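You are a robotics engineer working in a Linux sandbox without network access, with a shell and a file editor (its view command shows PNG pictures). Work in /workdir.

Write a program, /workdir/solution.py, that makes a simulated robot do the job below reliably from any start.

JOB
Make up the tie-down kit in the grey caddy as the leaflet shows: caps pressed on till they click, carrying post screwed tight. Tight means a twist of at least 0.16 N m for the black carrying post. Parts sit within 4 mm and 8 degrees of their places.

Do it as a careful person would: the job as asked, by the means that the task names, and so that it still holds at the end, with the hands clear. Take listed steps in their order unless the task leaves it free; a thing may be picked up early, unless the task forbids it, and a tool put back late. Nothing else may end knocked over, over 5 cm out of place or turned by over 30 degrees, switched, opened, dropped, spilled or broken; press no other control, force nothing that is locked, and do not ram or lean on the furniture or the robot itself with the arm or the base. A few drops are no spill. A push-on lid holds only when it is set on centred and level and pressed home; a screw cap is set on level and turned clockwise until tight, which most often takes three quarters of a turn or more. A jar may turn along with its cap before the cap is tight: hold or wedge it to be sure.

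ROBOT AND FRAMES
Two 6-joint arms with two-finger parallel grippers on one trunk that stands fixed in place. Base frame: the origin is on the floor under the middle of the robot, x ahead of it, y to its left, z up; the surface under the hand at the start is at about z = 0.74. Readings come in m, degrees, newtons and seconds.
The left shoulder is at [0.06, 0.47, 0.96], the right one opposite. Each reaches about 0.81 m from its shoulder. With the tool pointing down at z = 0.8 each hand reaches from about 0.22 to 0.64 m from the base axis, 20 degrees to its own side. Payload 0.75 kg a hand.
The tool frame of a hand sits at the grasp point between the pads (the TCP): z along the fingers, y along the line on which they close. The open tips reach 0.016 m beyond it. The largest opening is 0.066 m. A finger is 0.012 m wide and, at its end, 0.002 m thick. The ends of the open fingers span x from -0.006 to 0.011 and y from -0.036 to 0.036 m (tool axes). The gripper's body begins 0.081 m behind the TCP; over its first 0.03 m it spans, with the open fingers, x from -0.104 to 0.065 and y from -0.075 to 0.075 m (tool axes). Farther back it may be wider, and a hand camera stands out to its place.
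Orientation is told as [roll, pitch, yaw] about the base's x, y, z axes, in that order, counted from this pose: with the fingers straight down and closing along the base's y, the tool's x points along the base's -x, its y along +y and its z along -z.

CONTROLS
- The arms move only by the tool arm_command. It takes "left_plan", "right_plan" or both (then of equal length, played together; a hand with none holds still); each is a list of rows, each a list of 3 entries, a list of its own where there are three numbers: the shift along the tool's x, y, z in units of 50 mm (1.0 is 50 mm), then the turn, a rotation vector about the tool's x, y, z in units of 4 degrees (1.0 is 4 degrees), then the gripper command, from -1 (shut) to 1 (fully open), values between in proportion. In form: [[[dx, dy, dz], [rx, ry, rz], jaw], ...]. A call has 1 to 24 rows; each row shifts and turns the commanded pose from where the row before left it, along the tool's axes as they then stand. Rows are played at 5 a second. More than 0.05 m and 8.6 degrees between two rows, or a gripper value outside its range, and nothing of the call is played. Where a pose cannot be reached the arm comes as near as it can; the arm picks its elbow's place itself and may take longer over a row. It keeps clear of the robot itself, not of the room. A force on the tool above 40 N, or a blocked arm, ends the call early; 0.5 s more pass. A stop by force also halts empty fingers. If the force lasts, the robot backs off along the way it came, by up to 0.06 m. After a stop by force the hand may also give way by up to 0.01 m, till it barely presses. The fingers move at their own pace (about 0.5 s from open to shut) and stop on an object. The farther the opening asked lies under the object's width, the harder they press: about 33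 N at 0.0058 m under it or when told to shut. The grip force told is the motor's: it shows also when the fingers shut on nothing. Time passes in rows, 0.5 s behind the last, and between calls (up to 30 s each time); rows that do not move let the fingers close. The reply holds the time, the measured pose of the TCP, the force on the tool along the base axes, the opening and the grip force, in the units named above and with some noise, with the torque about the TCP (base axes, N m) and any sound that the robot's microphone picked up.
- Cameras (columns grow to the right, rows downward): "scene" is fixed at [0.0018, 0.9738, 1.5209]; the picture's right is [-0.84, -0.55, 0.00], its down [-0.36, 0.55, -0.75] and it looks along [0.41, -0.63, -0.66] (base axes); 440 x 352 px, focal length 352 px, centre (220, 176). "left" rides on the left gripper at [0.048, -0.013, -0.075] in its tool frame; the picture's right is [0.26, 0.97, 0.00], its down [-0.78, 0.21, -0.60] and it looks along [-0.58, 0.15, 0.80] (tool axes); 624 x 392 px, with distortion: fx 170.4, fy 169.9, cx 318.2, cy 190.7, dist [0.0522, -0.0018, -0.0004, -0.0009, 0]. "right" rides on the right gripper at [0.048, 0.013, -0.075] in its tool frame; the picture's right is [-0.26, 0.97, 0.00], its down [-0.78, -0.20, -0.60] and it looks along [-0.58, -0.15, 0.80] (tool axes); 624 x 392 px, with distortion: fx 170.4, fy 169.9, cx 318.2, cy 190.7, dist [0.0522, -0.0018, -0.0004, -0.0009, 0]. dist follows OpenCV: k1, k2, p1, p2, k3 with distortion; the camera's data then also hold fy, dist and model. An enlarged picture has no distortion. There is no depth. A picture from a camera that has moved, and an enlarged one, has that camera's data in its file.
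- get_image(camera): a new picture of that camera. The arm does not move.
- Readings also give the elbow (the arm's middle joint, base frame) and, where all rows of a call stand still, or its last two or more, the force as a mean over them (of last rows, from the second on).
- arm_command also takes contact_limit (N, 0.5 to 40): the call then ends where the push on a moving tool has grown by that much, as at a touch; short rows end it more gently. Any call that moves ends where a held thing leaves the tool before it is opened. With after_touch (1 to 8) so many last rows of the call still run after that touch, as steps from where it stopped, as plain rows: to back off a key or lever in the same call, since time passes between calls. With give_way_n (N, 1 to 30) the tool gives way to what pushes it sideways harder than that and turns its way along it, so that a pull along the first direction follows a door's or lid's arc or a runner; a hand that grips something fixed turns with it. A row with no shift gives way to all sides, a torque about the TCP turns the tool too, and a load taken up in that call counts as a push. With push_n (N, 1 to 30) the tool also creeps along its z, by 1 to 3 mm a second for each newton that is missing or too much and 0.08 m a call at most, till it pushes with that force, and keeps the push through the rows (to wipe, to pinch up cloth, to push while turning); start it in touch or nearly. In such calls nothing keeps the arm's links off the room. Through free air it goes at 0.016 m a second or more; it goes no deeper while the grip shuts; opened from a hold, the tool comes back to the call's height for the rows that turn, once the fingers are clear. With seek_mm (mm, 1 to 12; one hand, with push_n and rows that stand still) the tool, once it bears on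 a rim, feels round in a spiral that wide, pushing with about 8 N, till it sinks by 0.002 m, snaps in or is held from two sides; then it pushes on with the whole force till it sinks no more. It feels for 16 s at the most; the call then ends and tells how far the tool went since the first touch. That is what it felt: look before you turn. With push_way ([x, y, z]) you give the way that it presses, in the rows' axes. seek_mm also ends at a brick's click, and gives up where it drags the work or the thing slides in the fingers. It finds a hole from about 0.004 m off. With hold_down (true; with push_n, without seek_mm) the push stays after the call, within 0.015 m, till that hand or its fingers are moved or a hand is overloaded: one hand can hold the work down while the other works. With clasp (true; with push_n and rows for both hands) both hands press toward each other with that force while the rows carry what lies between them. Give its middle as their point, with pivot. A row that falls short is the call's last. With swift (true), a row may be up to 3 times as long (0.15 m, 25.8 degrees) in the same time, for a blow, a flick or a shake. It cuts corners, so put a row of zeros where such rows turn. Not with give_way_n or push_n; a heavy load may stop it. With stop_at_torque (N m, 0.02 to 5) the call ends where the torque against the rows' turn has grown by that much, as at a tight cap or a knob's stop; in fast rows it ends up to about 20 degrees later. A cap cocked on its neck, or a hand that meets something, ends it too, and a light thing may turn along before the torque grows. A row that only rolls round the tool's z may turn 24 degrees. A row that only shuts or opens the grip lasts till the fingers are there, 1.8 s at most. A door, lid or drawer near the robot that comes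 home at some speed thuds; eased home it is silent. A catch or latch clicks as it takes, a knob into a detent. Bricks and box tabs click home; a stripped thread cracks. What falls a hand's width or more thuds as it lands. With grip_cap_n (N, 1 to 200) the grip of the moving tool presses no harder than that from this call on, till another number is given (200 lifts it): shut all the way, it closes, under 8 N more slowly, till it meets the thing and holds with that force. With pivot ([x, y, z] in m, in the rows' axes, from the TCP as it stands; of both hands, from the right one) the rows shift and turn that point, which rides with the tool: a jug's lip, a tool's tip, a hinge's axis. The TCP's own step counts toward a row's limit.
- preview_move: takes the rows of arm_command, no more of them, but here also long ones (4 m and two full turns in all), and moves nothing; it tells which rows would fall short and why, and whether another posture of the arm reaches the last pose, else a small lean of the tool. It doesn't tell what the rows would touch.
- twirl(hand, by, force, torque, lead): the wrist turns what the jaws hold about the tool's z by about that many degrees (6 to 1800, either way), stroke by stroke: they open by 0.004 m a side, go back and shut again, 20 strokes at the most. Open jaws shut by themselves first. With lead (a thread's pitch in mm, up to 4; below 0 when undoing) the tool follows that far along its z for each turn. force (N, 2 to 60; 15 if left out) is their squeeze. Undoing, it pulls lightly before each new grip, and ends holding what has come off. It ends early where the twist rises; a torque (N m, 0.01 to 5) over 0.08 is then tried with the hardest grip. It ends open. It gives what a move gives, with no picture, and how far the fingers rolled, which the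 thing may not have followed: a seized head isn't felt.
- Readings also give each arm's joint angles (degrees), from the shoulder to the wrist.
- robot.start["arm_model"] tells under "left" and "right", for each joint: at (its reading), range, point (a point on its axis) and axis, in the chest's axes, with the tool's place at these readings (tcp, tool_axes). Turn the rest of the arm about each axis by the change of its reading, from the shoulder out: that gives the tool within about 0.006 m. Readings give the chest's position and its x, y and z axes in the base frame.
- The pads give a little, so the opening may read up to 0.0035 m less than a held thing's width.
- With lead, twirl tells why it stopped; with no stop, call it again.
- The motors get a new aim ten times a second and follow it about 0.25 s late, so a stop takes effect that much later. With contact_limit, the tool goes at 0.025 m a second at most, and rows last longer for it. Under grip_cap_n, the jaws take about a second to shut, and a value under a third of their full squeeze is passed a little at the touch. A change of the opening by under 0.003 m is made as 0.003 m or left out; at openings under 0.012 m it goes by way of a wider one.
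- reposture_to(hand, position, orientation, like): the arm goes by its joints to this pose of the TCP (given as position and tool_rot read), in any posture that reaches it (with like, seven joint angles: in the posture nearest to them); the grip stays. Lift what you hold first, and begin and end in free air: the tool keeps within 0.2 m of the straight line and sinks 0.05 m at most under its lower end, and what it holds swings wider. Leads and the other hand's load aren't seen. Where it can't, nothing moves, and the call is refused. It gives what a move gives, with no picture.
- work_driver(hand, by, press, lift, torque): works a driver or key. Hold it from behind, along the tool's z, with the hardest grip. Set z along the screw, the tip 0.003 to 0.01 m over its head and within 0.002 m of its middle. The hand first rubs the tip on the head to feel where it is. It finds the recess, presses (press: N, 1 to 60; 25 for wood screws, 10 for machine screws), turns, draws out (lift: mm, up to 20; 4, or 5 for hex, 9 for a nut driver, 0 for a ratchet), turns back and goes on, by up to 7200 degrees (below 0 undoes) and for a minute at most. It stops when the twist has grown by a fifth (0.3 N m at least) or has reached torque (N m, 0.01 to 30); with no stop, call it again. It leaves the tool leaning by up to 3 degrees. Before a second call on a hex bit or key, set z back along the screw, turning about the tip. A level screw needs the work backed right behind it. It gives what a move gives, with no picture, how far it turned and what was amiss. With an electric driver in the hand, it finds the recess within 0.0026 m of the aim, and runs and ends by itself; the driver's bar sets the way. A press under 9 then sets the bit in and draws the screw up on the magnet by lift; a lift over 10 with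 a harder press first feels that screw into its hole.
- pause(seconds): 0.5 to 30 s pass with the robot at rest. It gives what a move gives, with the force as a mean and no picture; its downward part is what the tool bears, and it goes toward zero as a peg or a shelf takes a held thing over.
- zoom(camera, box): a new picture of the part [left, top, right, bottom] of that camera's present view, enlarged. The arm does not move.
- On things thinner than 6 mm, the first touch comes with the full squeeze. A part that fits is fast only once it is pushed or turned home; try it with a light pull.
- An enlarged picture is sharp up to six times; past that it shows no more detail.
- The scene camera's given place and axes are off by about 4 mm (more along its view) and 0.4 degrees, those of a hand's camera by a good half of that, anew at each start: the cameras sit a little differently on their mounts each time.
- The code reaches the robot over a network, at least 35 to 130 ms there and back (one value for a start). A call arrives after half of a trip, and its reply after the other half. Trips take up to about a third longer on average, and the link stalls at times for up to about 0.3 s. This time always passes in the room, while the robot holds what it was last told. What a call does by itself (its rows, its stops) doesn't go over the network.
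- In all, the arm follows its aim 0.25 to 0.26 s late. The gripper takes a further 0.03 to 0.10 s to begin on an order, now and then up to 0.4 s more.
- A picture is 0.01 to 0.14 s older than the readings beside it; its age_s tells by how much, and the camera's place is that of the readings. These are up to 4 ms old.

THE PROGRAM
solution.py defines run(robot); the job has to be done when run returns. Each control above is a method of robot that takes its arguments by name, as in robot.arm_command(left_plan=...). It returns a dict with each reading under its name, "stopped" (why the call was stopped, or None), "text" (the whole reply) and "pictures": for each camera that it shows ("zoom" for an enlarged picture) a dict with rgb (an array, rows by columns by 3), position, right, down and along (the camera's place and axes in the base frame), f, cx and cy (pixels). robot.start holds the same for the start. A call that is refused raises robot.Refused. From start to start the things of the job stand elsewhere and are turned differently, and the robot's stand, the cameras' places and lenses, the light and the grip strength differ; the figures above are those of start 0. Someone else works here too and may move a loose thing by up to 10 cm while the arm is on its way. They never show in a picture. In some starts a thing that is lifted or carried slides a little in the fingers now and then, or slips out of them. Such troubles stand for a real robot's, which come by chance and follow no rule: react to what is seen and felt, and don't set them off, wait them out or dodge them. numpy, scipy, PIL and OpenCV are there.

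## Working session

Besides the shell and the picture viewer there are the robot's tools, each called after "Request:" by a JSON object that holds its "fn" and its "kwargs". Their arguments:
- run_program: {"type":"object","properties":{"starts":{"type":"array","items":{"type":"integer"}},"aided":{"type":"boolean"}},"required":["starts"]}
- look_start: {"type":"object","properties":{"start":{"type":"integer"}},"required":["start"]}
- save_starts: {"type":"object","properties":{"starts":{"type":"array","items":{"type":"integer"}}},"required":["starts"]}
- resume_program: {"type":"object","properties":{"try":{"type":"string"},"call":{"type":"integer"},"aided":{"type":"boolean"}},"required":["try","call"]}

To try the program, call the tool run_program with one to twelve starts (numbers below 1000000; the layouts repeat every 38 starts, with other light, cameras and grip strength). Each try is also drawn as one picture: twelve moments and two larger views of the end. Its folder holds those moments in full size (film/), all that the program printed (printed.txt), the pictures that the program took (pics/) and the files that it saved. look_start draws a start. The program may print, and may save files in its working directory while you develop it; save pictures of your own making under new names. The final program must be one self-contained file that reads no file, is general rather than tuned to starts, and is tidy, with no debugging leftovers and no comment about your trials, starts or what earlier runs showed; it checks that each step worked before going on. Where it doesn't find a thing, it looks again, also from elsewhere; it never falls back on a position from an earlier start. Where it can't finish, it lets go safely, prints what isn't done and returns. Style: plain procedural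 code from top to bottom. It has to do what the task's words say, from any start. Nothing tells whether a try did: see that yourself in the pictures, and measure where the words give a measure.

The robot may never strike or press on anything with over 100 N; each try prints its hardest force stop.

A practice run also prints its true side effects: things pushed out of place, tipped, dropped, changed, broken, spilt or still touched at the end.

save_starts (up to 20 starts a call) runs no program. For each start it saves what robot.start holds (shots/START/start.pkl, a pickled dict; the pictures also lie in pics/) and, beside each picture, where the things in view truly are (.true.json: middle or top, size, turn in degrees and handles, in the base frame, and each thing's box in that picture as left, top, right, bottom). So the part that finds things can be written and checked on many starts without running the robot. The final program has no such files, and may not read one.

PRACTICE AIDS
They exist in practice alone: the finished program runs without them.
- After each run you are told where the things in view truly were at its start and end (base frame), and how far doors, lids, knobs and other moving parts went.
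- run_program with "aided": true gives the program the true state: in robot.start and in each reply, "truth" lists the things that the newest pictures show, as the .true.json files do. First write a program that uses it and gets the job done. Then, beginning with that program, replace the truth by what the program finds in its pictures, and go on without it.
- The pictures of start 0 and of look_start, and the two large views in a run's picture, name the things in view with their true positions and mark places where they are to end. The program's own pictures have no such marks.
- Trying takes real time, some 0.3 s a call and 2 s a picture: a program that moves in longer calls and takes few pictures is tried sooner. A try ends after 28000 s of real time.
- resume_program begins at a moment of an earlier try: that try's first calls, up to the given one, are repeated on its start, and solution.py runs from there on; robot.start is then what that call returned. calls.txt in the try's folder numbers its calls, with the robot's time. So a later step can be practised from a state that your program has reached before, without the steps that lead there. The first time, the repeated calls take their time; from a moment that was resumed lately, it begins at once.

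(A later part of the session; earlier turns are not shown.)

```bash
cd /workdir && cat src/60_plan.py src/70_do.py
```

```text
# ---------------------------------------------------------------- room for the hands, and the choice of grasps

PINCH = np.array([3, 0, 12]) * MM
TIP = np.array([[-4, 0, 16], [10, 0, 16]]) * MM
TILTS = (0, 10, 20, 28, 35, 42, 49, 56)
STEEP = TILTS[3:]
BLOCKED = 100.0


def grasps(x, y, z, toe, yaws, width, cost=0.0, tilts=TILTS, final=True):
    """Ways to pinch a point of a part, with the fingertips no lower than toe; the tool leans about the closing line.

    A grasp that isn't final only serves to bring the part to a better place on the table.
    """
    found = []
    for yaw in yaws:
        for tilt in sorted({sign * tilt for tilt in tilts for sign in (-1, 1)}):
            G = flat(x * MM, y * MM, z * MM, yaw * DEG) @ spin(1, tilt * DEG) @ DOWN @ shift(*-PINCH)
            G = raised(G, max(0, toe * MM - apply(G, TIP)[:, 2].min()))
            found.append({"pose": G, "width": width * MM, "cost": cost, "final": final, "play": (2.5 if width < 10 else 4.5) * MM})
    return found


GRASPS = {
    "buckle": (grasps(0, 11, 7, 2.5, (90, -90), 34) + grasps(0, -5, 7, 2.5, (90, -90), 34, 1.0)
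               + grasps(12, 0, 6, 2, (0, 180), 46, 2.0) + grasps(-12, 0, 6, 2, (0, 180), 46, 2.0)
               + grasps(0, 0, 7, 2.5, (65, 115, -65, -115), 38, 8.0, STEEP, False)),
    "hook": (grasps(-5, -4.2, 4, 0.7, (-28, 152), 8) + grasps(-11, -1, 4, 0.7, (-28, 152), 8, 0.1)
             + grasps(25.5, 0, 4, 0.7, (0, 180, 18, 198), 44, 1.2) + grasps(-34, 0, 4, 0.7, (15, 195, 45, 225), 28, 7.0)
             + [grasp for a in (-20, 10, 35) for grasp in grasps(25.5 + 18 * np.cos(a * DEG), 18 * np.sin(a * DEG), 4, 0.7,
                                                                 (a + 90, a - 90), 8.5, 3.0, STEEP, False)]),
    "blue": grasps(0, 0, 11, 5, (0,), 54),
    "yellow": grasps(0, 0, 11, 5, (0,), 54),
    "cap": grasps(0, 0, 7, 2.5, (0,), 30),
    "guard": (grasps(-4, 19, 33, 26, (180,), 4) + grasps(19, -4, 33, 26, (-90,), 4)
              + grasps(-4, 19, 33, 26, (0,), 4, 1.2) + grasps(19, -4, 33, 26, (90,), 4, 1.2)
              + grasps(-4, 19, 33, 26, (155, 205, 25, -25), 6, 8.0, STEEP, False)
              + grasps(19, -4, 33, 26, (-65, -115, 65, 115), 6, 8.0, STEEP, False)),
    "post": (grasps(-3, 0, 87, 0, (0,), 39.5, 0.0, (0,))
             + grasps(0, 0, 90, 0, (0,), 39.5, 0.0, (20, 30, 38, 45, 52, 60, 75, 90, 105, 120, 135), False)),
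    "caddy": [grasp for side in (-1, 1) for along in np.linspace(-1, 1, 9)
              for grasp in grasps(105 * along, 98 * side, 18, 11, (0, 180), 4, 0.0, TILTS[:5])
              + grasps(158 * side, 48 * along, 18, 11, (90, -90), 4, 0.0, TILTS[:5])],
}
TURNS = {kind: spin(2, np.arange(0, 360, 15 if kind in ROUND + ("post",) else 360) * DEG) for kind in GRASPS}


def lowest_tip(T):
    """Where the shut fingertips of a tool in this pose first touch a level top."""
    tips = apply(T, TIP)
    return tips[tips[:, 2] < tips[:, 2].min() + 1.5 * MM].mean(0)


def wide_gap(width):
    return np.minimum(OPEN, width + 13 * MM)


def easy_gap(width):
    return np.maximum(width + 5 * MM, 14 * MM)


def hand_outline():
    """Points on the underside of a shut hand, in the tool frame, and which way each moves as the fingers open."""
    fingers = [(x, side * y, 16 - back, side)
               for back in (0, 4, 8, 13, 19, 26, 34, 43, 58, 84) for side in (-1, 1)
               for x in np.linspace(max(-22, -4 - 0.31 * back), min(27, 10 + 0.25 * back), 4)
               for y in (min(0.09 * back, 5), min(27, 2 + 0.43 * back))]
    body = [(x, y, z, 0) for x0, x1, half, z in ((-22, 22, 75, -81), (35, 65, 28, -74), (-104, -40, 36, -100), (-104, -104, 36, -150))
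            for x in np.linspace(x0, x1, 5) for y in np.linspace(-half, half, half // 6)]
    points = np.unique(np.array(fingers + body), axis=0)
    return points[:, :3] * MM, points[:, 3:] * [0, 0.5, 0]


HAND_POINTS, OPENING = hand_outline()
BODY = HAND_POINTS[:, 2] < -0.05

# Balls round the hand and the wrist (x, y, z, radius), with the margin that the robot keeps to itself.
BALLS = np.array([(x, side * y, z, r) for side in (-1, 1) for x, y, z, r in (
    (2, 33, 10, 21), (0, 31, -29, 41), (0, 40, -85, 53), (60, 14, -88, 22), (-104, 17, -115, 25), (0, 10, -145, 50), (0, 0, -195, 52))]) * MM


def off_robot(poses):
    """By how much a hand in each of these poses keeps clear of the arms' base plate and of their feet."""
    x, y, z = np.moveaxis(placed(poses, BALLS[:, :3]), -1, 0)
    plate = norm(np.maximum([x - 0.165, z - 0.83], 0), axis=0)
    feet = norm(np.maximum([x - 0.152, np.abs(np.abs(y) - 0.47) - 0.07, z - 0.92], 0), axis=0)
    return (np.minimum(plate, feet) - BALLS[:, 3]).min(-1)


def draw_heights(skip=None):
    """Maps, to the millimetre, how high the known things stand, and how deep each place lies in unknown ground."""
    caddy = caddy_pose()
    pieces = [(apply(pose, solid), 1) for kind, pose in [("caddy", caddy)] + in_caddy(caddy) for solid in SOLIDS[kind]]
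    pieces += [(apply(part["pose"], POINTS[part["kind"]]), 7) for part in loose if part is not skip]
    heights = np.kron(cell["bin"], np.full((4, 4), BIN_HEIGHT, np.float32))
    for points, margin in sorted(pieces, key=lambda piece: piece[0][:, 2].max()):
        hull = cv2.convexHull(np.round((points[:, :2] - ORIGIN) / MM)[:, ::-1].astype(np.int32))
        cv2.fillConvexPoly(heights, hull, points[:, 2].max() - TABLE)
        cv2.polylines(heights, [hull], True, points[:, 2].max() - TABLE, margin)
    heights[:168] = 0.09
    cell["heights"] = heights
    cell["near"] = cv2.dilate(heights, cv2.getStructuringElement(cv2.MORPH_ELLIPSE, (9, 9)))
    cell["unknown"] = cv2.distanceTransform((~cell["bare"]).astype(np.uint8), cv2.DIST_L2, 3) * GRID
    unseen = np.kron(cell["unknown"] > 0.01, np.ones((4, 4), np.float32))
    cell["around"] = cv2.dilate(np.maximum(heights, 0.05 * unseen), np.ones((37, 37), np.uint8))


def height_at(name, points):
    index = np.clip(np.round((points[..., :2] - ORIGIN) / MM).astype(int), 0, [999, 1999])
    return cell[name][index[..., 0], index[..., 1]]


def overhang(X):
    """A cost for reaching over ground that was never seen bare; the robot's own side of the table is known."""
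    depth = map_value("unknown", X) * (X[..., 0] > 0.24)
    slack = np.clip((X[..., 2] - TABLE - 0.07) * 0.3, 0, None) + 0.005
    return (np.clip(depth - slack, 0, None).max(-1) / 0.02) ** 1.5


def nearness(X):
    """A cost for a hand whose outline X comes near things; BLOCKED where it would touch them."""
    over = X[..., 2] - TABLE - BODY * 0.006
    return (BLOCKED * (over < height_at("heights", X) - 0.0005).any(-1)
            + np.minimum((over < height_at("near", X) - 0.003).sum(-1) * 0.2, 1.5)
            + 0.5 * (over < height_at("around", X) + 0.005)[:, BODY].any(-1) + overhang(X))


def costs(hand, poses, gap):
    """How awkward it is to have the tool in each of these poses, with the fingers so far apart."""
    ok = (np.abs(poses[..., 2, 1]) < 0.12) & (poses[..., 2, 2] < -0.25)
    q = joints_for(hand, poses[ok])
    room = np.minimum(leeway(q), leeway(joints_for(hand, raised(poses[ok], 0.04))))
    ok[ok] = room > 0
    q, room, poses, gaps = q[room > 0], room[room > 0], poses[ok], np.broadcast_to(gap, ok.shape)[ok]
    near = [nearness(placed(poses[n:n + 300], HAND_POINTS + OPENING * gaps[n:n + 300, None, None]))
            for n in range(0, len(poses) + 1, 300)]
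    clear = np.minimum(off_robot(poses), off_robot(lookout(poses)))
    result = np.full(ok.shape, BLOCKED)
    result[ok] = (np.concatenate(near) + (np.arccos(np.clip(-poses[:, 2, 2], -1, 1)) / (35 * DEG)) ** 2
                  + np.where(clear < 0, BLOCKED, np.clip(2 - clear / 0.008, 0, None))
                  + np.clip(1 - room / (20 * DEG), 0, 1) ** 2 * 1.5 + 0.05 * q[:, 5] ** 2)
    return result


def can_be_at(hand, T):
    """Whether the arm reaches a pose about, with the hand's body clear of the table, the things and the robot."""
    body = apply(T, HAND_POINTS[BODY])
    clear = off_robot(T) > -3 * MM and (body[:, 2] - TABLE > height_at("heights", body) + 3 * MM).all()
    return clear and leeway(joints_for(hand, T)) > -2.5 * DEG


def lookout(tools):
    """Where a hand looks from before it grasps."""
    return raised(tools @ shift(0, 0, -0.03), 0.018)


def poised(hand, tools):
    """Whether the hand stands about at the lookout of each of these grasps."""
    D = inv(tool(hand)) @ lookout(tools)
    return (norm(D[..., :3, 3], axis=-1) < 0.025) & (np.trace(D, axis1=-2, axis2=-1) > 2 + 2 * np.cos(25 * DEG))


def grasp_costs(kind, poses, gap, detour=0.0):
    """The costs by pose of the part, hand, grasp and turn of a round part; detour is that of a hand that isn't poised."""
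    held, width, cost = (np.array([[grasp[key]] for grasp in GRASPS[kind]]) for key in ("pose", "width", "cost"))
    tools = np.array(poses)[:, None, None] @ TURNS[kind] @ held
    return np.stack([costs(hand, tools, gap(width)) + cost / 2 + detour * ~poised(hand, tools) for hand in HANDS], 1)


def chosen(kind, cost):
    """The hand and the grasp for the least of the costs by hand, grasp and turn."""
    h, g, t = np.unravel_index(cost.argmin(), cost.shape)
    return HANDS[h], dict(GRASPS[kind][g], pose=TURNS[kind][t] @ GRASPS[kind][g]["pose"])


def free_spots():
    """Bare places of the table where a part may be set down in between: in the reach of both hands, and of each alone."""
    taken = ~cell["bare"] | (cell["near"][::4, ::4] > 0)
    room = cv2.distanceTransform((~taken).astype(np.uint8), cv2.DIST_L2, 5) * GRID
    free, spots = (room > 0.052) & (PLACES[..., 0] < 0.62), []
    for near in [(0.3, 0.0)] * 9 + [(0.4, 0.45), (0.4, 0.2), (0.4, -0.25)] * 3:
        if free.any():
            worth = np.minimum(room, 0.085) - 0.15 * norm(PLACES - near, axis=2) + free
            spots.append(PLACES.reshape(-1, 2)[worth.argmax()])
            free &= norm(PLACES - spots[-1], axis=2) > 0.05 + 0.15 * abs(spots[-1][1])
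    return spots


def best_stop(kind, holds, near):
    """Lays a part on the bare table as upright as may be. Each way to hold it is a cost, a hand and a grasp.

    Returns the best way with its whole cost, and the part's pose on the table.
    """
    tilts = np.arange(-72, 73, 3) * DEG
    tools = spin(1, tilts) @ DOWN
    lowest, ways = placed(tools, HAND_POINTS)[..., 2].min(1), []
    for cost, hand, grasp in holds:
        poses = tools @ inv(grasp["pose"])
        lean = lean_of(kind, poses) / DEG
        guess = cost + np.where(lean < TIPPING[kind], lean / 8, 14 + lean / 10)
        for n in np.flatnonzero(placed(poses, POINTS[kind])[..., 2].min(1) < lowest + 2 * MM):
            ways.append((guess[n] + (tilts[n] / (35 * DEG)) ** 2, guess[n], hand, grasp, poses[n]))
    turns = np.array([flat(x, y, TABLE, yaw) for x, y in free_spots() for yaw in np.arange(0, 360, 30) * DEG])
    best = (BLOCKED, HANDS[0], None, None)
    for _, cost, hand, grasp, pose in sorted(ways, key=lambda way: way[0])[:60 * bool(len(turns))]:
        stops = turns @ grounded(kind, pose)
        total = cost + costs(hand, raised(stops @ grasp["pose"], 2 * MM), easy_gap(grasp["width"]))
        total += 3 * norm(stops[:, :2, 3] - near[:2], axis=1)
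        if total.min() < best[0]:
            best = (total.min(), hand, grasp, stops[total.argmin()])
    return best


def plan_rescue(part, detour):
    """As plan, for a part that lies tipped, in the caddy or far off: it is pinched across any line that is about level."""
    kind, pose = part["kind"], part["pose"]
    slides = np.array([(0, 0, 0)] + [(-10, 0, -5), (10, 0, -5)] * (kind == "guard")) * MM
    lines = [(apply(turn @ grasp["pose"], PINCH + slide), (turn @ grasp["pose"])[:3, 1], grasp["width"], grasp["cost"] + slide.any())
             for grasp in GRASPS[kind] if grasp["pose"][2, 2] < -0.999 for turn in TURNS[kind][:12] for slide in slides]
    if kind != "post":
        lines += [(point * [1, 1, 0] + MIDDLES[kind] * [0, 0, 1], np.eye(3)[2], 2 * MIDDLES[kind][2], 2.0) for point, *_ in lines[:1]]
    floor, found = FLOOR * over_caddy(centre(kind, pose), -0.005), []
    for point, way, width, cost in lines:
        x, y, z = apply(raised(pose, -TABLE), point) / MM
        way = pose[:3, :3] @ way
        for skew in (0, -15, 15, -30, 30) * int(abs(way[2]) < 0.55):
            yaw = np.arctan2(way[1], way[0]) / DEG + skew
            found += grasps(x, y, z - 1, floor + 0.7, (yaw - 90, yaw + 90), width / MM + 3 + 10 * abs(way[2]) + abs(skew) / 10,
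                            cost + 6 * abs(way[2]) + abs(skew) / 4, TILTS + (63,))
    tools = raised(np.array([grasp["pose"] for grasp in found]).reshape(-1, 4, 4), TABLE)
    gaps = wide_gap(np.array([grasp["width"] for grasp in found]))
    holds = [(cost + grasp["cost"], hand, dict(grasp, pose=inv(pose) @ T, play=0.03)) for hand in HANDS
             for cost, grasp, T in zip(costs(hand, tools, gaps) + detour * ~poised(hand, tools), found, tools) if cost < BLOCKED]
    return best_stop(kind, sorted(holds, key=lambda hold: hold[0])[:300], pose[:3, 3])


def plan_drag(part, detour):
    """As plan, for a flat part under the plate's lip: the shut fingertips press on what juts out and drag it clear."""
    kind, pose = part["kind"], part["pose"]
    tops = np.vstack([solid.mean(0) + (solid - solid.mean(0)) * [0.72, 0.72, 0] for solid in SOLIDS[kind]])
    spots = apply(pose, tops * [1, 1, 0] + MIDDLES[kind] * [0, 0, 2])
    spots = spots[np.argsort(-spots[:, 0])[:len(spots) // 2:len(spots) // 16 + 1]]
    leans = [grasp["pose"] for grasp in grasps(0, 0, 0, 0, range(0, 360, 30), 0, 0.0, TILTS[2:])]
    tools = np.array([shift(*spot - lowest_tip(T)) @ T for spot in spots for T in leans])
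    cost = np.array([costs(hand, tools, 0.0) + detour * ~poised(hand, tools) for hand in HANDS])
    h, n = np.unravel_index(cost.argmin(), cost.shape)
    stop = shift(max(0.025, LIP + 0.052 - centre(kind, pose)[0]), 0, 0) @ pose
    return cost.min() + 8, HANDS[h], {"pose": inv(pose) @ tools[n], "width": 0.0}, stop


def plan(part, seat, detour=0.0):
    """The next leg of a part's way to its seat: the cost of the whole way, the hand, the tool's pose on the part
    and the part's pose on the table at the end of this leg (None where it goes straight to its seat)."""
    kind = part["kind"]
    draw_heights(skip=part)
    if part["stray"]:
        return plan_rescue(part, detour)
    take = grasp_costs(kind, [part["pose"]], wide_gap, detour)[0]
    finish = grasp_costs(kind, [caddy_pose() @ seat], easy_gap)[0].min(-1)
    finish[:, [not grasp["final"] for grasp in GRASPS[kind]]] = BLOCKED
    onward, stop = finish, None
    if (take.min(-1) + finish).min() > 3:
        yaws = np.arange(0, 360, 360 if kind in ROUND else 20) * DEG
        stops = [flat(x, y, TABLE, yaw) @ rest for x, y in free_spots() for rest in RESTS[kind]
                 for yaw in (yaws[:1] if kind == "post" and rest[2, 2] > 0.9 else yaws)]
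        if stops:
            there = grasp_costs(kind, stops, wide_gap).min(-1)
            via = np.full_like(finish, BLOCKED)
            for _ in range(2):
                ways = there + (there + np.minimum(finish, via)).min((1, 2), keepdims=True) + 2.5
                via = ways.min(0)
            if (take.min(-1) + via).min() < (take.min(-1) + finish).min():
                onward, stop = via, ways.argmin(0)
    total = take + onward[..., None]
    if finish.min() >= BLOCKED:
        raise Trouble(f"the {kind}'s seat is out of reach")
    if total.min() >= BLOCKED:
        under_lip = kind not in ("guard", "post") and centre(kind, part["pose"])[0] < LIP + 0.04
        return (plan_drag if under_lip else plan_rescue)(part, detour)
    return total.min(), *chosen(kind, total), None if stop is None else stops[stop.flat[total.min(-1).argmin()]]

# ---------------------------------------------------------------- getting about and looking round

VIEWS = {"left": ((-20, 0.3, -15, 0), (10, 0.3, -15, 0), (10, 0.3, -15, 45), (10, 0.3, 0, 30), (0, 0.4, 10, 0),
                  (0, 0.55, 20, 0), (-15, 0.55, 20, 0), (-60, 0.55, 20, -90), (-45, 0.4, 10, 0),
                  (-45, 0.42, -15, 135), (-5, 0.38, -15, 155)),
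         "right": ((-20, 0.3, -15, 0), (-30, 0.3, -15, -45), (-45, 0.3, -15, -45), (-60, 0.5, 15, 45),
                   (-50, 0.55, 20, 0), (-40, 0.5, 15, 45), (-35, 0.5, 15, 0), (-45, 0.42, -15, -135), (-5, 0.38, -15, -155))}


def posture(hand, outward, radius, tilt, turn=0, z=1.0):
    """A pose of the tool in its arm's plane; the angles are in degrees."""
    x, y, _ = shoulder(hand)
    return (flat(x, y, z, outward * SIDE[hand] * DEG) @ shift(radius, 0, 0)
            @ spin(1, -tilt * DEG) @ DOWN @ spin(2, turn * DEG))


def swing(hand, goal, gap=None):
    """Goes by the joints to a pose high above the table, from another one."""
    arms[hand]["parked"] = False
    follow(hand, sweep(hand, arms[hand]["q"], joints_for(hand, goal)), gap)


def routes(hand, start, goal):
    """Ways between two poses of the tool: by the joints, or turning about one axis either way round; also bent aside."""
    t = np.linspace(0, 1, 41)[:, None]
    a, b = (within_limits(joints_for(hand, T)) for T in (start, goal))
    ways = [true_tool(hand, a + (b - a) * t)]
    turn = Rotation.from_matrix(goal[:3, :3] @ start[:3, :3].T).as_rotvec()
    for whole in (turn, turn * (1 - 2 * np.pi / (norm(turn) + 1e-9))):
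        ways.append(start + (goal - start) * t[..., None])
        ways[-1][:, :3, :3] = Rotation.from_rotvec(whole * t).as_matrix() @ start[:3, :3]
    for aside in np.vstack([np.zeros(3), ring(0, 0, 0, 70, 8), ring(0, 0, 0, 140, 8)]):
        for way in ways:
            poses = way.copy()
            poses[:, :3, 3] += aside * np.sin(np.pi * t)
            yield poses


def travel(hand, goal, gap=None):
    """Takes the hand to a pose, over all that stands in the way. A load is carried slowly, level and low."""
    arm, start = arms[hand], tool(hand)
    load, points = arm["load"], HAND_POINTS + OPENING * max(arm["gap"], gap or 0)
    if load:
        points = np.vstack([points, apply(load["held"], POINTS[load["kind"]][::len(POINTS[load["kind"]]) // 40 + 1])])
    margin, step, slope = (0.014, 0.022, 1.0) if load else (0.03, 0.035, 0.6)
    best = (np.inf,)
    for poses in routes(hand, start, goal):
        X = placed(poses, points)
        lift = (TABLE + height_at("around", X) + margin - X[..., 2]).max(1)
        needed = poses[:, 2, 3] + (lift if load else np.maximum(lift, 0))
        needed[[0, -1]] = np.maximum(needed, poses[:, 2, 3])[[0, -1]]
        way = np.cumsum(np.r_[0, norm(np.diff(X[..., :2], axis=0), axis=2).mean(1)])
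        poses[:, 2, 3] = (needed - slope * np.clip(np.abs(way - way[:, None]) - 0.01, 0, None)).max(1)
        wanted = joints_for(hand, poses)
        q = within_limits(wanted)
        tools = true_tool(hand, q)
        X = placed(tools, points)
        rows = np.maximum(norm(np.diff(poses[:, :3, 3], axis=0), axis=1) / step, np.abs(np.diff(q, axis=0)).max(1) / (7.5 * DEG))
        risk = 1 + 8 * overhang(X)
        if load:
            carried = poses @ load["held"]
            risk += ((X[..., 2].min(1) - TABLE) / 0.03 + 1.5 * over_caddy(carried[:, :3, 3], 0.02)
                     + lean_of(load["kind"], carried) / (20 * DEG))
        grazes = (X[..., 2] - TABLE < height_at("around", X) + margin / 2).any(1) | (off_robot(tools) < 3 * MM)
        cost = rows @ risk[1:] + 500 * grazes.sum() + 300 * np.abs(q - wanted).max() + 1000 * (rows.max() > 4)
        if cost < best[0]:
            best = cost, poses, q, np.cumsum(np.r_[0, rows + 1e-6])
    _, poses, q, run = best
    across = list(np.stack([np.interp(eased(run[-1]) * run[-1], run, angles) for angles in q.T], 1))
    up, down = (line(hand, A, B, step) if norm(A - B) > 2 * MM else [] for A, B in ((start, poses[0]), (poses[-1], goal)))
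    arm["parked"] = False
    follow(hand, up + across + down, gap)
    resync(hand, arm["aim"])


def park(hand):
    if not arms[hand]["parked"]:
        (travel if "heights" in cell else swing)(hand, posture(hand, -5, 0.25, 0, 0, 1.03))
        arms[hand]["parked"] = True


def clear_way_for(hand):
    park(HANDS[1 - HANDS.index(hand)])


def look_round(hand):
    """Wide pictures from high above this hand's half of the table."""
    clear_way_for(hand)
    pics = []
    for view in VIEWS[hand]:
        (travel if "heights" in cell else swing)(hand, posture(hand, *view), OPEN)
        stay(hand)
        pics.append(look(hand))
        if "mat" not in arms[hand]:
            arms[hand]["tips"].append(look(hand, tool(hand)[:3, 3], 2.2))
    if "mat" not in arms[hand]:
        arms[hand]["mat"] = mat_colour(pics)
        calibrate_fingers(arms[hand]["tips"])
    return pics


def learn_from(pic):
    """Learns from a picture that should show the caddy; returns whether it shows that the caddy isn't there."""
    if share_in_view(pic, caddy_pose()) < 0.3:
        return False
    T, found, info = sight_caddy(pic, caddy_pose(), True)
    return not (found > 0.55 and learn(pic, T, info))


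def calibrate(hand):
    """Looks at the caddy from postures like those of the work, to learn how far off this arm's readings are."""
    clear_way_for(hand)
    for aside, short, tilt, turn in ((0, 0.1, 0, 0), (8, 0.04, 0, 60), (-8, 0.04, 0, -60), (0, 0.12, 30, 0), (0, 0.16, 15, 0)):
        middle = caddy_pose()[:3, 3]
        x, y = middle[:2] - shoulder(hand)[:2]
        outward = (np.arctan2(y, x) / DEG - aside) * SIDE[hand]
        radius = min(np.hypot(x, y) - short, 0.52 + 0.004 * tilt)
        goal = posture(hand, outward, radius, tilt, turn, np.clip(0.71 + 0.75 * (np.hypot(x, y) - radius), 0.88, 1.0))
        if costs(hand, goal[None], OPEN)[0] < 5:
            travel(hand, goal)
            stay(hand)
            if learn_from(look(hand, middle, 1.3)) and learn_from(look(hand)):
                find_caddy(hand)


def survey():
    """Finds the caddy, the loose parts and the bare table."""
    pics = look_round("right") + look_round("left")
    if not locate_caddy(pics):
        raise Trouble("the caddy wasn't found")
    for pic in pics:
        learn_from(pic)
    for hand in HANDS:
        if not arms[hand].get("calibrated"):
            map_table(pics)
            draw_heights()
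            calibrate(hand)
            arms[hand]["calibrated"] = True
    map_table(pics)
    loose.clear()
    note_parts(pics)
    for kind, pose in [("caddy", caddy_pose())] + [(part["kind"], part["pose"]) for part in loose]:
        clear_ground(kind, pose)
    cell["was bare"] = cell["bare"] | cell.get("was bare", False)
    return pics


def clear_ground(kind, pose):
    """Ground that a known thing covers or hides isn't unknown."""
    hull = cv2.convexHull(np.round((apply(pose, POINTS[kind])[:, :2] - ORIGIN) / GRID)[:, ::-1].astype(np.int32))
    cell["bare"] |= (grown(cv2.fillConvexPoly(np.zeros_like(cell["table"]), hull, 1), 5) & cell["table"]) > 0


def look_near(hand, place, count=3):
    """Wide pictures from above a place of the table: the clearest view first, and then from well apart."""
    clear_way_for(hand)
    arm = arms[hand]
    x, y = place[:2] - shoulder(hand)[:2]
    far = np.hypot(x, y)
    views = np.array([posture(hand, (np.arctan2(y, x) + aside / far) / DEG * SIDE[hand], np.clip(far - short, 0.22, 0.56),
                              np.clip((far - 0.45) * 100, 0, 25), turn, 0.92)
                      for short in (0.12, 0.04, -0.03, -0.09) for aside in (-0.07, 0, 0.07) for turn in (-45, 0, 45)])
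    worth = -np.minimum(costs(hand, views, OPEN), 20) - 3 * norm(views[:, :2, 3] - place[:2], axis=1)
    round_about = place + np.vstack([ring(0, 0, 0, r) for r in (10, 30, 60, 100)])[None]
    for n, q in enumerate(joints_for(hand, views)):
        view = dict(arm["lens"], hand=hand, q=q, gap=arm["gap"] if arm["load"] else OPEN, load=arm["load"])
        worth[n] += 8 * lifted(view, hidden(view) == 0, round_about).mean()
    pics = []
    for _ in range(count):
        view = views[worth.argmax()]
        travel(hand, view, None if arm["load"] else OPEN)
        stay(hand)
        pics.append(look(hand))
        worth -= 30 * np.clip(0.12 - norm(views[:, :2, 3] - view[:2, 3], axis=1), 0, None)
    return pics


def find_caddy(hand):
    """Finds the caddy again after it has been moved."""
    before = caddy_pose()
    if not locate_caddy(look_near(hand, before[:3, 3])):
        raise Trouble("the caddy wasn't found")
    clear_ground("caddy", caddy_pose())
    draw_heights()
```

```bash
cd /workdir && cat src/75_take.py src/80_put.py src/90_run.py
```

```text
# ---------------------------------------------------------------- taking and setting down

def grip(hand, kind, pose, grasp):
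    """Shuts the fingers on a thing at a measured pose."""
    arm, goal = arms[hand], pose @ grasp["pose"]
    cell["handled"] = True
    top = TABLE + RIM * MM if kind == "caddy" else apply(pose, POINTS[kind])[:, 2].max()
    over = top - apply(goal, TIP)[:, 2].min()
    move(hand, raised(goal, over + 12 * MM), wide_gap(grasp["width"]))
    align(hand, raised(goal, over + 3 * MM), 1.5 * MM)
    lower(hand, goal)
    stay(hand, 3, 0.0)
    if abs(arm["gap"] + 1 * MM - grasp["width"]) > grasp["play"] or arm["gap"] < 1 * MM:
        stay(hand, 2, wide_gap(grasp["width"]))
        raise Trouble(f"the grip missed the {kind}")
    held = inv(grasp["pose"] @ nudge(offset(goal, tool(hand)) * [1, 0, 1, 0, 1, 0]))
    arm["load"] = {"kind": kind, "held": held, "taken": held, "width": arm["gap"] + 1 * MM, "gap": arm["gap"],
                   "pinch": shift(*PINCH) @ spin(1, np.arctan2(-goal[2, 0], -goal[2, 2]))}


def drag(hand, touch, way):
    """Presses the shut fingertips on a part and drags it along the table."""
    move(hand, raised(touch, 0.014), 0.0)
    align(hand, raised(touch, 0.007), 1.5 * MM)
    lower(hand, raised(touch, -3 * MM))
    move(hand, shift(*way) @ tool(hand), step=0.005, push_n=5, push_way=list(-tool(hand)[2, :3]))
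    resync(hand)
    move(hand, raised(tool(hand), 0.02), step=0.01)


def take(part, seat):
    """Picks a part up for the next leg of its way. Returns the hand and where the leg ends, as plan does."""
    kind, looker = part["kind"], None
    for looks in range(8):
        cell["last seen"] = part["pose"]
        cost, hand, grasp, stop = plan(part, seat, 0.25 * looks ** 2)
        if cost >= BLOCKED:
            break
        ready = looker == hand and poised(hand, part["pose"] @ grasp["pose"])
        if ready and not grasp["width"]:
            drag(hand, pose @ grasp["pose"], (stop - part["pose"])[:3, 3])
            part["pose"], looker = stop, None
            continue
        if ready:
            forget(part)
            cell["misses"] += [part] * bool(part["stray"])
            grip(hand, kind, pose, grasp)
            move(hand, raised(pose @ grasp["pose"], 0.016), step=0.01)
            return hand, stop
        clear_way_for(hand)
        draw_heights()
        travel(hand, lookout(part["pose"] @ grasp["pose"]), OPEN)
        stay(hand)
        looker, pose = hand, inspect(hand, part)
        if pose is None:
            break
    forget(part)
    cell["misses"].append(part)
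    raise Trouble(f"no way to take the {kind} to its place" if cost >= BLOCKED else f"the {kind} isn't where it was")


def holding(hand):
    load = arms[hand]["load"]
    return bool(load) and arms[hand]["gap"] > max(load["gap"] - 4 * MM, load["gap"] / 2)


def load_pose(hand):
    return tool(hand) @ arms[hand]["load"]["held"]


def refit_load(pic):
    """Refits the held part's pose in the fingers; where it doesn't show as it was taken, it has slid or swung there."""
    arm, load = arms[pic["hand"]], pic["load"]
    kind = "lever" if load["kind"] == "buckle" else load["kind"]
    pinch, usual = inv(arm["mount"]) @ load["pinch"], inv(arm["mount"]) @ load["taken"]
    cover = hidden(pic, with_load=False)

    def refit(start, mm, degrees):
        sigma = np.r_[1.8 * MM, 0.7 * MM, mm * MM, 0.8 * DEG, degrees * DEG, 0.8 * DEG]
        T, found, _ = fit(pic, kind, start, screened(pic, kind, start), sigma, (8, 5, 3.5, 2.5, 2), inv(start) @ pinch)
        shown, due = (len(edges(pic, PATTERNS[kind], pose, cover)[0]) + 1 for pose in (T, usual))
        slid = offset(pinch, T @ inv(usual) @ pinch) * [1, 0, 1, 0, 1, 0]
        unlikely = norm(slid / spread(100, 200)) + max(0, -slid[2] - 1.5 * MM) / (10 * MM)
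        return found * min(1, 1.2 * shown / due) - unlikely, T, slid

    found, T, _ = refit(usual, 0.5, 0.5)
    if found < 0.75:
        poses = pinch @ spin(1, np.arange(-36, 37, 4) * DEG) @ inv(pinch) @ usual
        shifts = grid(1 * MM, (pinch[:3, 0], -10 * MM, 10 * MM), (pinch[:3, 2], -3 * MM, 14 * MM))
        starts = scan(pic, kind, poses, shifts, cover, 2.5)[:4] + [T]
        better, moved, slid = max((refit(start, 1.8, 2.5) for start in starts), key=lambda result: result[0])
        if better > max(found + 0.15, 0.45):
            T, load["taken"] = moved, load["pinch"] @ nudge(slid) @ inv(load["pinch"]) @ load["taken"]
    load["held"] = arm["mount"] @ T
    return found


def look_at_load(hand):
    """A picture of the held part, by which its pose in the fingers is renewed."""
    load = arms[hand]["load"]
    stay(hand)
    if not holding(hand):
        raise Trouble(f"the {load['kind']} has left the fingers")
    pic = look(hand, centre(load["kind"], load_pose(hand)), 1.7)
    refit_load(pic)
    return pic


def aim_for(hand, pose):
    """The pose for the held part, turned as suits the arm if it is round."""
    load = arms[hand]["load"]
    poses = pose @ TURNS[load["kind"]]
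    tools = poses @ inv(load["held"])
    cost = costs(hand, raised(tools, 3 * MM), easy_gap(load["width"]))
    return poses[(cost + 0.15 * np.abs(joints_for(hand, tools)[:, 5] - arms[hand]["q"][5])).argmin()]


def let_go(hand, rise):
    load = arms[hand]["load"]
    arms[hand]["load"] = None
    stay(hand, 3, easy_gap(load["width"]))
    move(hand, raised(tool(hand), rise), step=0.01)


def set_down(hand, stop):
    """Puts the held part on the table; returns it as a loose part."""
    load = arms[hand]["load"]
    kind = load["kind"]
    draw_heights()
    pose = aim_for(hand, stop)
    travel(hand, raised(pose, 0.016) @ inv(load["held"]))
    look_at_load(hand)
    if not can_be_at(hand, pose @ inv(load["held"])):
        raise Trouble(f"the {kind} has swung in the fingers")
    move(hand, raised(pose, 0.012) @ inv(load["held"]))
    lower(hand, raised(pose, -1.5 * MM) @ inv(load["held"]))
    if load_pose(hand)[2, 3] > pose[2, 3] + 9 * MM and not load.get("blocked"):
        load["blocked"] = True
        raise Trouble(f"something is in the {kind}'s way")
    cell.update({"last seen": pose, "at seat": False})
    let_go(hand, 0.04)
    if lean_of(kind, pose) > TIPPING[kind] * DEG:
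        raise Trouble(f"the {kind} isn't upright yet")
    loose.append({"kind": kind, "pose": laid_flat(kind, pose), "score": 1.0, "stray": False})
    return loose[-1]


def put_aside(hand):
    """Sets the held part down on the bare table, where that is easiest."""
    load = arms[hand]["load"]
    draw_heights()
    stop = best_stop(load["kind"], [(0.0, hand, {"pose": inv(load["held"]), "width": load["width"]})], tool(hand)[:3, 3])[3]
    if stop is None:
        raise Trouble(f"there is no room to set the {load['kind']} down")
    set_down(hand, stop)

# ---------------------------------------------------------------- putting parts in

ENTRY = {"buckle": 22, "hook": 28, "blue": 69.5, "yellow": 69.5, "cap": 69.5, "guard": 25.5, "post": 24.5}
FASTENED = ("cap", "post")
PROUD = {"cap": 5 * MM, "post": 7 * MM}
PROBES = ((0, 0), (-2.2, 0), (2.2, 0), (0, -1.8), (0, 1.8), (0, 0))
REACH = {"post": 0.575, "cap": 0.615}


def caddy_in(pic, things=()):
    """The caddy's pose as this hand finds it from here; None if it isn't about where it was."""
    for rough, enough, mm, degrees in ((False, 0.55, 1.5, 0.5), (True, 0.65, 15, 4), (False, 0.42, 0, 0)):
        T, found, info = sight_caddy(pic, caddy_pose(), rough, things)
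        if found > enough:
            doubt_caddy(mm, degrees)
            if learn(pic, T, info):
                T = sight_caddy(pic, caddy_pose(), False, things)[0] if rough else T
                draw_heights()
                return camera(pic) @ T
    return None


def caddy_below(hand):
    """Measures both the held part and the caddy under it."""
    caddy = caddy_in(look_at_load(hand))
    if caddy is None:
        raise Trouble("the caddy isn't where it was")
    return caddy


def beyond_reach(caddy):
    """By how much a seat lies too far from the shoulders, or too near the plate. Caps and post need an upright hand."""
    places = np.array([(caddy @ seat)[:2, 3] for _, seat in SEATS[len(seated):]])
    far = np.min([norm(places - shoulder(hand)[:2], axis=1) for hand in HANDS], 0)
    reach = [REACH.get(kind, 0.665) for kind, _ in SEATS[len(seated):]]
    return max((far - reach).max(), LIP + 0.045 - places[:, 0].min())


def in_the_way(caddy):
    """How many loose parts the caddy would touch at this pose."""
    return sum((np.abs(apply(inv(caddy) @ part["pose"], POINTS[part["kind"]])[:, :2]) < [0.175, 0.115]).all(1).any()
               for part in loose)


def slide_caddy(urgent):
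    """Slides a caddy that is out of reach into reach by its wall; unless that is urgent, only where the way is free."""
    caddy = caddy_pose()
    if beyond_reach(caddy) <= 0:
        return
    slides = [shift(*way) for mm in range(15, 200, 10) for way in ring(0, 0, 0, mm, 36)]
    slide = min(slides, key=lambda slide: norm(slide[:2, 3]) + 0.03 * in_the_way(slide @ caddy)
                + 50 * max(0, beyond_reach(slide @ caddy) + 0.006))
    if in_the_way(slide @ caddy) and not urgent:
        return
    draw_heights()
    way = slide[:2, 3] / norm(slide[:2, 3])
    levers = np.array([(caddy @ grasp["pose"])[:2, 3] - caddy[:2, 3] for grasp in GRASPS["caddy"]])
    skew = 40 * np.abs(levers @ [-way[1], way[0]]) - 10 * levers @ way
    hand, grasp = chosen("caddy", grasp_costs("caddy", [caddy], wide_gap)[0] + skew[:, None])
    clear_way_for(hand)
    travel(hand, raised(caddy @ grasp["pose"], 0.08), OPEN)
    stay(hand)
    seen = caddy_in(look(hand, caddy[:3, 3], 1.2))
    if seen is None or apart(seen, caddy) > 0.02:
        raise Trouble("the caddy isn't where it was")
    grip(hand, "caddy", seen, grasp)
    try:
        move(hand, slide @ tool(hand), step=0.006)
    finally:
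        let_go(hand, 0.04)
    find_caddy(hand)


def misfit(kind, pose, seat):
    """How far a part is from its seat: sideways, upward, and by what angle."""
    d = offset(seat, pose)
    lean = np.arccos(min(1, seat[:3, 2] @ pose[:3, 2]))
    return norm(d[:2]), d[2], lean if kind in ROUND + ("post",) else norm(d[3:])


def insert(hand, seat):
    """Lowers the held part onto its seat, by what the hand's camera shows. Returns with the part still held.

    Where it is blocked though the hand was on the spot, the next try is made a little to one side.
    """
    load = arms[hand]["load"]
    kind, caddy = load["kind"], caddy_pose()
    entry, foot = ENTRY[kind] * MM - seat[2, 3], POINTS[kind][POINTS[kind][:, 2] < 0.6 * MM]
    draw_heights()
    seat = inv(caddy) @ aim_for(hand, caddy @ seat)

    def over(height):
        across = tool(hand)[:3, 1]
        x, y, _ = np.array(probes[0]) * MM @ [np.cross(across, [0, 0, 1]), across]
        goal = shift(x, y, height) @ caddy @ seat @ inv(load["held"])
        if not can_be_at(hand, goal):
            raise Trouble(f"the {kind} can't be brought to its seat as it is held")
        return goal

    cell.update({"heard": "", "at seat": True})
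    probes = list(PROBES)
    travel(hand, over(entry + 0.014))
    for _ in PROBES:
        for _ in range(4):
            caddy = caddy_below(hand)
            if apart(tool(hand), over(0)) < 4 * MM:
                break
            move(hand, over(entry + 0.012))
        align(hand, over(entry + 0.003), 0.9 * MM)
        lower(hand, over(1 * MM))
        if "snap" in cell["heard"]:
            return
        on_the_spot = apart(tool(hand), over(0)) < 1.5 * MM
        caddy = caddy_below(hand)
        aside, above, angle = misfit(kind, load_pose(hand), caddy @ seat)
        heights = apply(inv(caddy @ seat) @ load_pose(hand), foot)[:, 2]
        print(f"{kind}: {aside / MM:.1f} mm aside, {above / MM:.1f} mm above, {angle / DEG:.1f} degrees off its seat")
        guided = above < entry - 3 * MM if kind in FASTENED else above < 5 * MM or heights.max() < min(entry - 7 * MM, 12 * MM)
        if guided and aside < 4.5 * MM and angle < 12 * DEG:
            return
        probes = probes[int(on_the_spot):]
        move(hand, raised(tool(hand), entry + 0.012 - heights.min()), step=0.01)
    raise Trouble(f"the {kind} didn't go onto its seat")


def on_seat(hand, kind, seat, proud=0.0):
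    """The pose of a part that has been let go, if it is on its seat or stands no more than proud above; else None."""
    stay(hand, 2, max(arms[hand]["asked"], 0.05))
    place = centre(kind, caddy_pose() @ seat)
    pic = look(hand, place, np.clip(norm(place - (tool(hand) @ arms[hand]["mount"])[:3, 3]) / 0.085, 1.7, 3))
    caddy = caddy_in(pic, [(kind, caddy_pose() @ seat)])
    if caddy is None:
        raise Trouble("the caddy isn't where it was")
    T = inv(camera(pic)) @ raised(caddy @ seat, proud / 2)
    sigma = np.r_[2 * MM, 2 * MM, 2 * MM + proud / 3, 2 * DEG, 2 * DEG, 4 * DEG]
    T, found, _ = max((fit(pic, kind, start, screened(pic, kind, start), sigma, (10, 6, 4, 2.5, 2))
                       for start in T @ spin(2, np.array([0, 15, 30] if kind == "post" else [0]) * DEG)), key=lambda result: result[1])
    aside, above, angle = misfit(kind, camera(pic) @ T, caddy @ seat)
    print(f"   let go: found {found:.2f} {aside / MM:.1f} mm aside, {above / MM:.1f} mm above, {angle / DEG:.1f} degrees")
    enough, slack = {"guard": (0.4, 2.5 * MM), "hook": (0.7, 0)}.get(kind, (0.58, 0))
    if found < enough:
        return None
    sits = aside < 3.6 * MM and -3.3 * MM - slack < above < 3.4 * MM + slack + proud and angle < 7 * DEG + 10 * (slack + proud)
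    return camera(pic) @ T if sits else None


def click_on(hand, seat):
    """Presses a cap that sits loose on its spindle home, with the shut fingertips and the hand as upright as can be."""
    for _ in range(3):
        if "snap" in cell["heard"]:
            return
        cap = on_seat(hand, "cap", seat, PROUD["cap"])
        if cap is None:
            raise Trouble("the cap doesn't sit on its spindle")
        poses = cap @ TURNS["cap"][:, None] @ [grasp["pose"] for grasp in grasps(0, 0, 20, 16, (0,), 0, 0.0, range(0, 30, 4))]
        cost = costs(hand, raised(poses, 0.004), 0.0) + 30 * (1 + poses[..., 2, 2])
        touch = poses.reshape(-1, 4, 4)[cost.argmin()]
        touch = shift(*apply(cap, np.array([0, 0, 0.016])) - lowest_tip(touch)) @ touch
        travel(hand, raised(touch, 0.02), 0.0)
        align(hand, raised(touch, 0.007), 1.5 * MM)
        lower(hand, touch)
        bear_down(hand, touch)
        move(hand, raised(touch, 0.03), step=0.012)
    if "snap" not in cell["heard"]:
        raise Trouble("the cap didn't click")


def tighten(hand):
    """Turns on in small steps; returns whether the twist has come to about twice the 0.16 N m that count as tight."""
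    twists = []
    while len(twists) < 20 and max(twists, default=0) < 0.42:
        wind(hand, 1, 1.5 * DEG)
        twists.append(arms[hand]["twist"])
    return twists[-1] >= 0.42 or np.mean(twists[-3:]) > 0.28


def screw_on(hand):
    """Turns the post that stands on its stud clockwise till it is tight, pressing down so that the caddy stays."""
    arm, place, tight = arms[hand], tool(hand)[:3, 3], False
    for stroke in range(1, 12):
        while arm["q"][5] < 130 * DEG and not tight:
            free = wind(hand, min(24, int((140 - arm["q"][5] / DEG) / 3.5)), 3.5 * DEG, stop_at_torque=0.15)
            tight = (not free or arm["twist"] > 0.2) and tighten(hand)
        resync(hand)
        if tight:
            return
        stay(hand, 2, wide_gap(arm["load"]["width"]))
        roll(hand, -165 * DEG, 8 * DEG)
        move(hand, raised(shift(*place - tool(hand)[:3, 3]), -min(stroke * 1.1, 6) * MM) @ tool(hand))
        stay(hand, 3, 0.0)
        if not holding(hand):
            break
    raise Trouble("the post didn't get tight")


def grip_on_seat(kind, seat):
    """Takes hold again of a part that was left at its seat, by touch if it doesn't show well; returns the hand."""
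    draw_heights()
    cost = grasp_costs(kind, [caddy_pose() @ seat], wide_gap)[0]
    cost[:, [not grasp["final"] for grasp in GRASPS[kind]]] = BLOCKED
    hand, grasp = chosen(kind, cost)
    if cost.min() >= BLOCKED:
        raise Trouble(f"the {kind}'s seat is out of reach")
    clear_way_for(hand)
    travel(hand, raised(caddy_pose() @ seat @ grasp["pose"], 0.05), OPEN)
    seen = on_seat(hand, kind, seat, PROUD.get(kind, 0.0))
    if seen is None and kind == "post":
        raise Trouble("the post doesn't stand on its stud")
    pose = raised(caddy_pose() @ seat, 2.5 * MM)
    grip(hand, kind, pose if seen is None else shift(*(seen - pose)[:3, 3]) @ pose, grasp)
    return hand

# ---------------------------------------------------------------- the job

def begin(robot):
    cell.clear()
    cell.update(robot=robot, failures=(Trouble, robot.Refused, ValueError, cv2.error), heard="", misses=[], fallen=set(),
                state=np.zeros(33), covariance=np.diag(np.r_[ERROR_SPREAD, ERROR_SPREAD, 0, 0, 0] ** 2))
    loose.clear()
    seated.clear()
    take_readings(robot.start)
    for n, hand in enumerate(HANDS):
        arm, lens = arms[hand], robot.start["pictures"][hand]
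        mount = inv(forward(hand, arm["q"])) @ given_pose(lens)
        arm.update({"errors": cell["state"][15 * n:15 * n + 15], "lens": lens, "given mount": mount, "mount": mount.copy(),
                    "lag": np.zeros((2, 6)), "asked": OPEN, "load": None, "parked": False, "tips": []})
        resync(hand)
        move(hand, raised(tool(hand), max(0, 1.0 - tool(hand)[2, 3])))


def fetch(kind, seat):
    """Gets a part of this kind into a hand that can put it on the seat, a fallen one first; returns that hand."""
    if cell["at seat"] and kind not in FASTENED and not any(part["kind"] == kind and part["stray"] for part in loose):
        cell["at seat"] = False
        hand = grip_on_seat(kind, seat)
        move(hand, raised(tool(hand), ENTRY[kind] * MM - seat[2, 3] + 0.012), step=0.01)
        put_aside(hand)
    if not any(part["kind"] == kind for part in loose):
        find_stray(survey(), kind, cell["last seen"])
    parts = [part for part in loose if part["kind"] == kind]
    if not parts:
        raise Trouble(f"no {kind} is in sight")
    part = min(parts, key=lambda part: min(plan(part, seat)[0], BLOCKED) - 5 * part["score"] - 50 * part["stray"])
    for _ in range(7):
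        hand, stop = take(part, seat)
        if stop is None:
            return hand
        part = set_down(hand, stop)
    raise Trouble(f"the {kind} didn't get near enough to its seat")


def bring(kind, seat, urgent):
    """Brings a part of this kind onto its seat; returns the hand, which still holds it."""
    hand = next((hand for hand in HANDS if holding(hand)), None)
    if not hand:
        slide_caddy(urgent or kind in FASTENED)
        hand = fetch(kind, seat)
    insert(hand, seat)
    return hand


def finish(hand, kind, seat):
    """Fastens a part that is on its seat where the leaflet asks for it, lets it go and checks that it sits well."""
    cell["last seen"] = caddy_pose() @ seat
    if kind == "post" and not holding(hand):
        hand = grip_on_seat(kind, seat)
    try:
        if kind == "post":
            screw_on(hand)
    finally:
        if arms[hand]["load"]:
            let_go(hand, 0.04)
    if kind == "cap":
        click_on(hand, seat)
    if on_seat(hand, kind, seat) is None:
        raise Trouble(f"the {kind} doesn't sit on its seat")


def recover(kind, seat):
    """After a failed step, draws the hand up and looks what has changed. Returns the hand if the part is on its seat."""
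    hand = min(HANDS, key=lambda hand: arms[hand]["parked"])
    arm, caddy = arms[hand], caddy_pose()
    resync(hand)
    if arm["load"]:
        cell["last seen"] = load_pose(hand)
    if not holding(hand):
        arm["load"] = None
        stay(hand, 2, min(OPEN, max(arm["asked"], arm["gap"] + 0.008)))
    move(hand, raised(tool(hand), np.clip(TABLE + 0.13 - tool(hand)[2, 3], 0.02, 0.08)), step=0.015)
    place = centre(kind, cell["last seen"])
    pics = look_near(hand, place)
    if sum(map(learn_from, pics)) > 1:
        find_caddy(hand)
    if arm["load"]:
        note_parts(pics)
        if norm(offset(caddy, caddy_pose()) / spread(10, 3)) < 1:
            put_aside(hand)
        return None
    if norm((place - centre(kind, caddy @ seat))[:2]) < 0.06:
        look_near(hand, centre(kind, caddy_pose() @ seat), 1)
        if on_seat(hand, kind, seat, PROUD.get(kind, 0.0)) is not None:
            return hand
    if cell["handled"]:
        cell["fallen"].add(kind)
        find_stray(pics, kind, cell["last seen"])
    note_parts(pics)
    return None


def fit_in(kind, seat):
    """Does one step of the leaflet, trying again where it fails; returns whether it is done."""
    cell.update({"handled": False, "at seat": False})
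    for attempt in range(12):
        try:
            hand = recover(kind, seat) if attempt else None
            finish(hand or bring(kind, seat, attempt > 1), kind, seat)
            seated.append((kind, seat))
            return True
        except cell["failures"] as trouble:
            print(trouble)
    return False


def withdraw():
    """Sets down what is still held and takes both hands clear."""
    for hand in HANDS:
        with suppress(*cell["failures"]):
            if holding(hand):
                put_aside(hand)
        with suppress(*cell["failures"]):
            park(hand)


def run(robot):
    begin(robot)
    for _ in range(3):
        with suppress(*cell["failures"]):
            survey()
            cell["last seen"] = caddy_pose()
            break
    for kind, seat in SEATS:
        if "last seen" not in cell or not fit_in(kind, seat):
            break
    withdraw()
    left = [kind for kind, _ in SEATS[len(seated):]]
    print("Not done: " + ", ".join(left) if left else "The kit is made up.")
```

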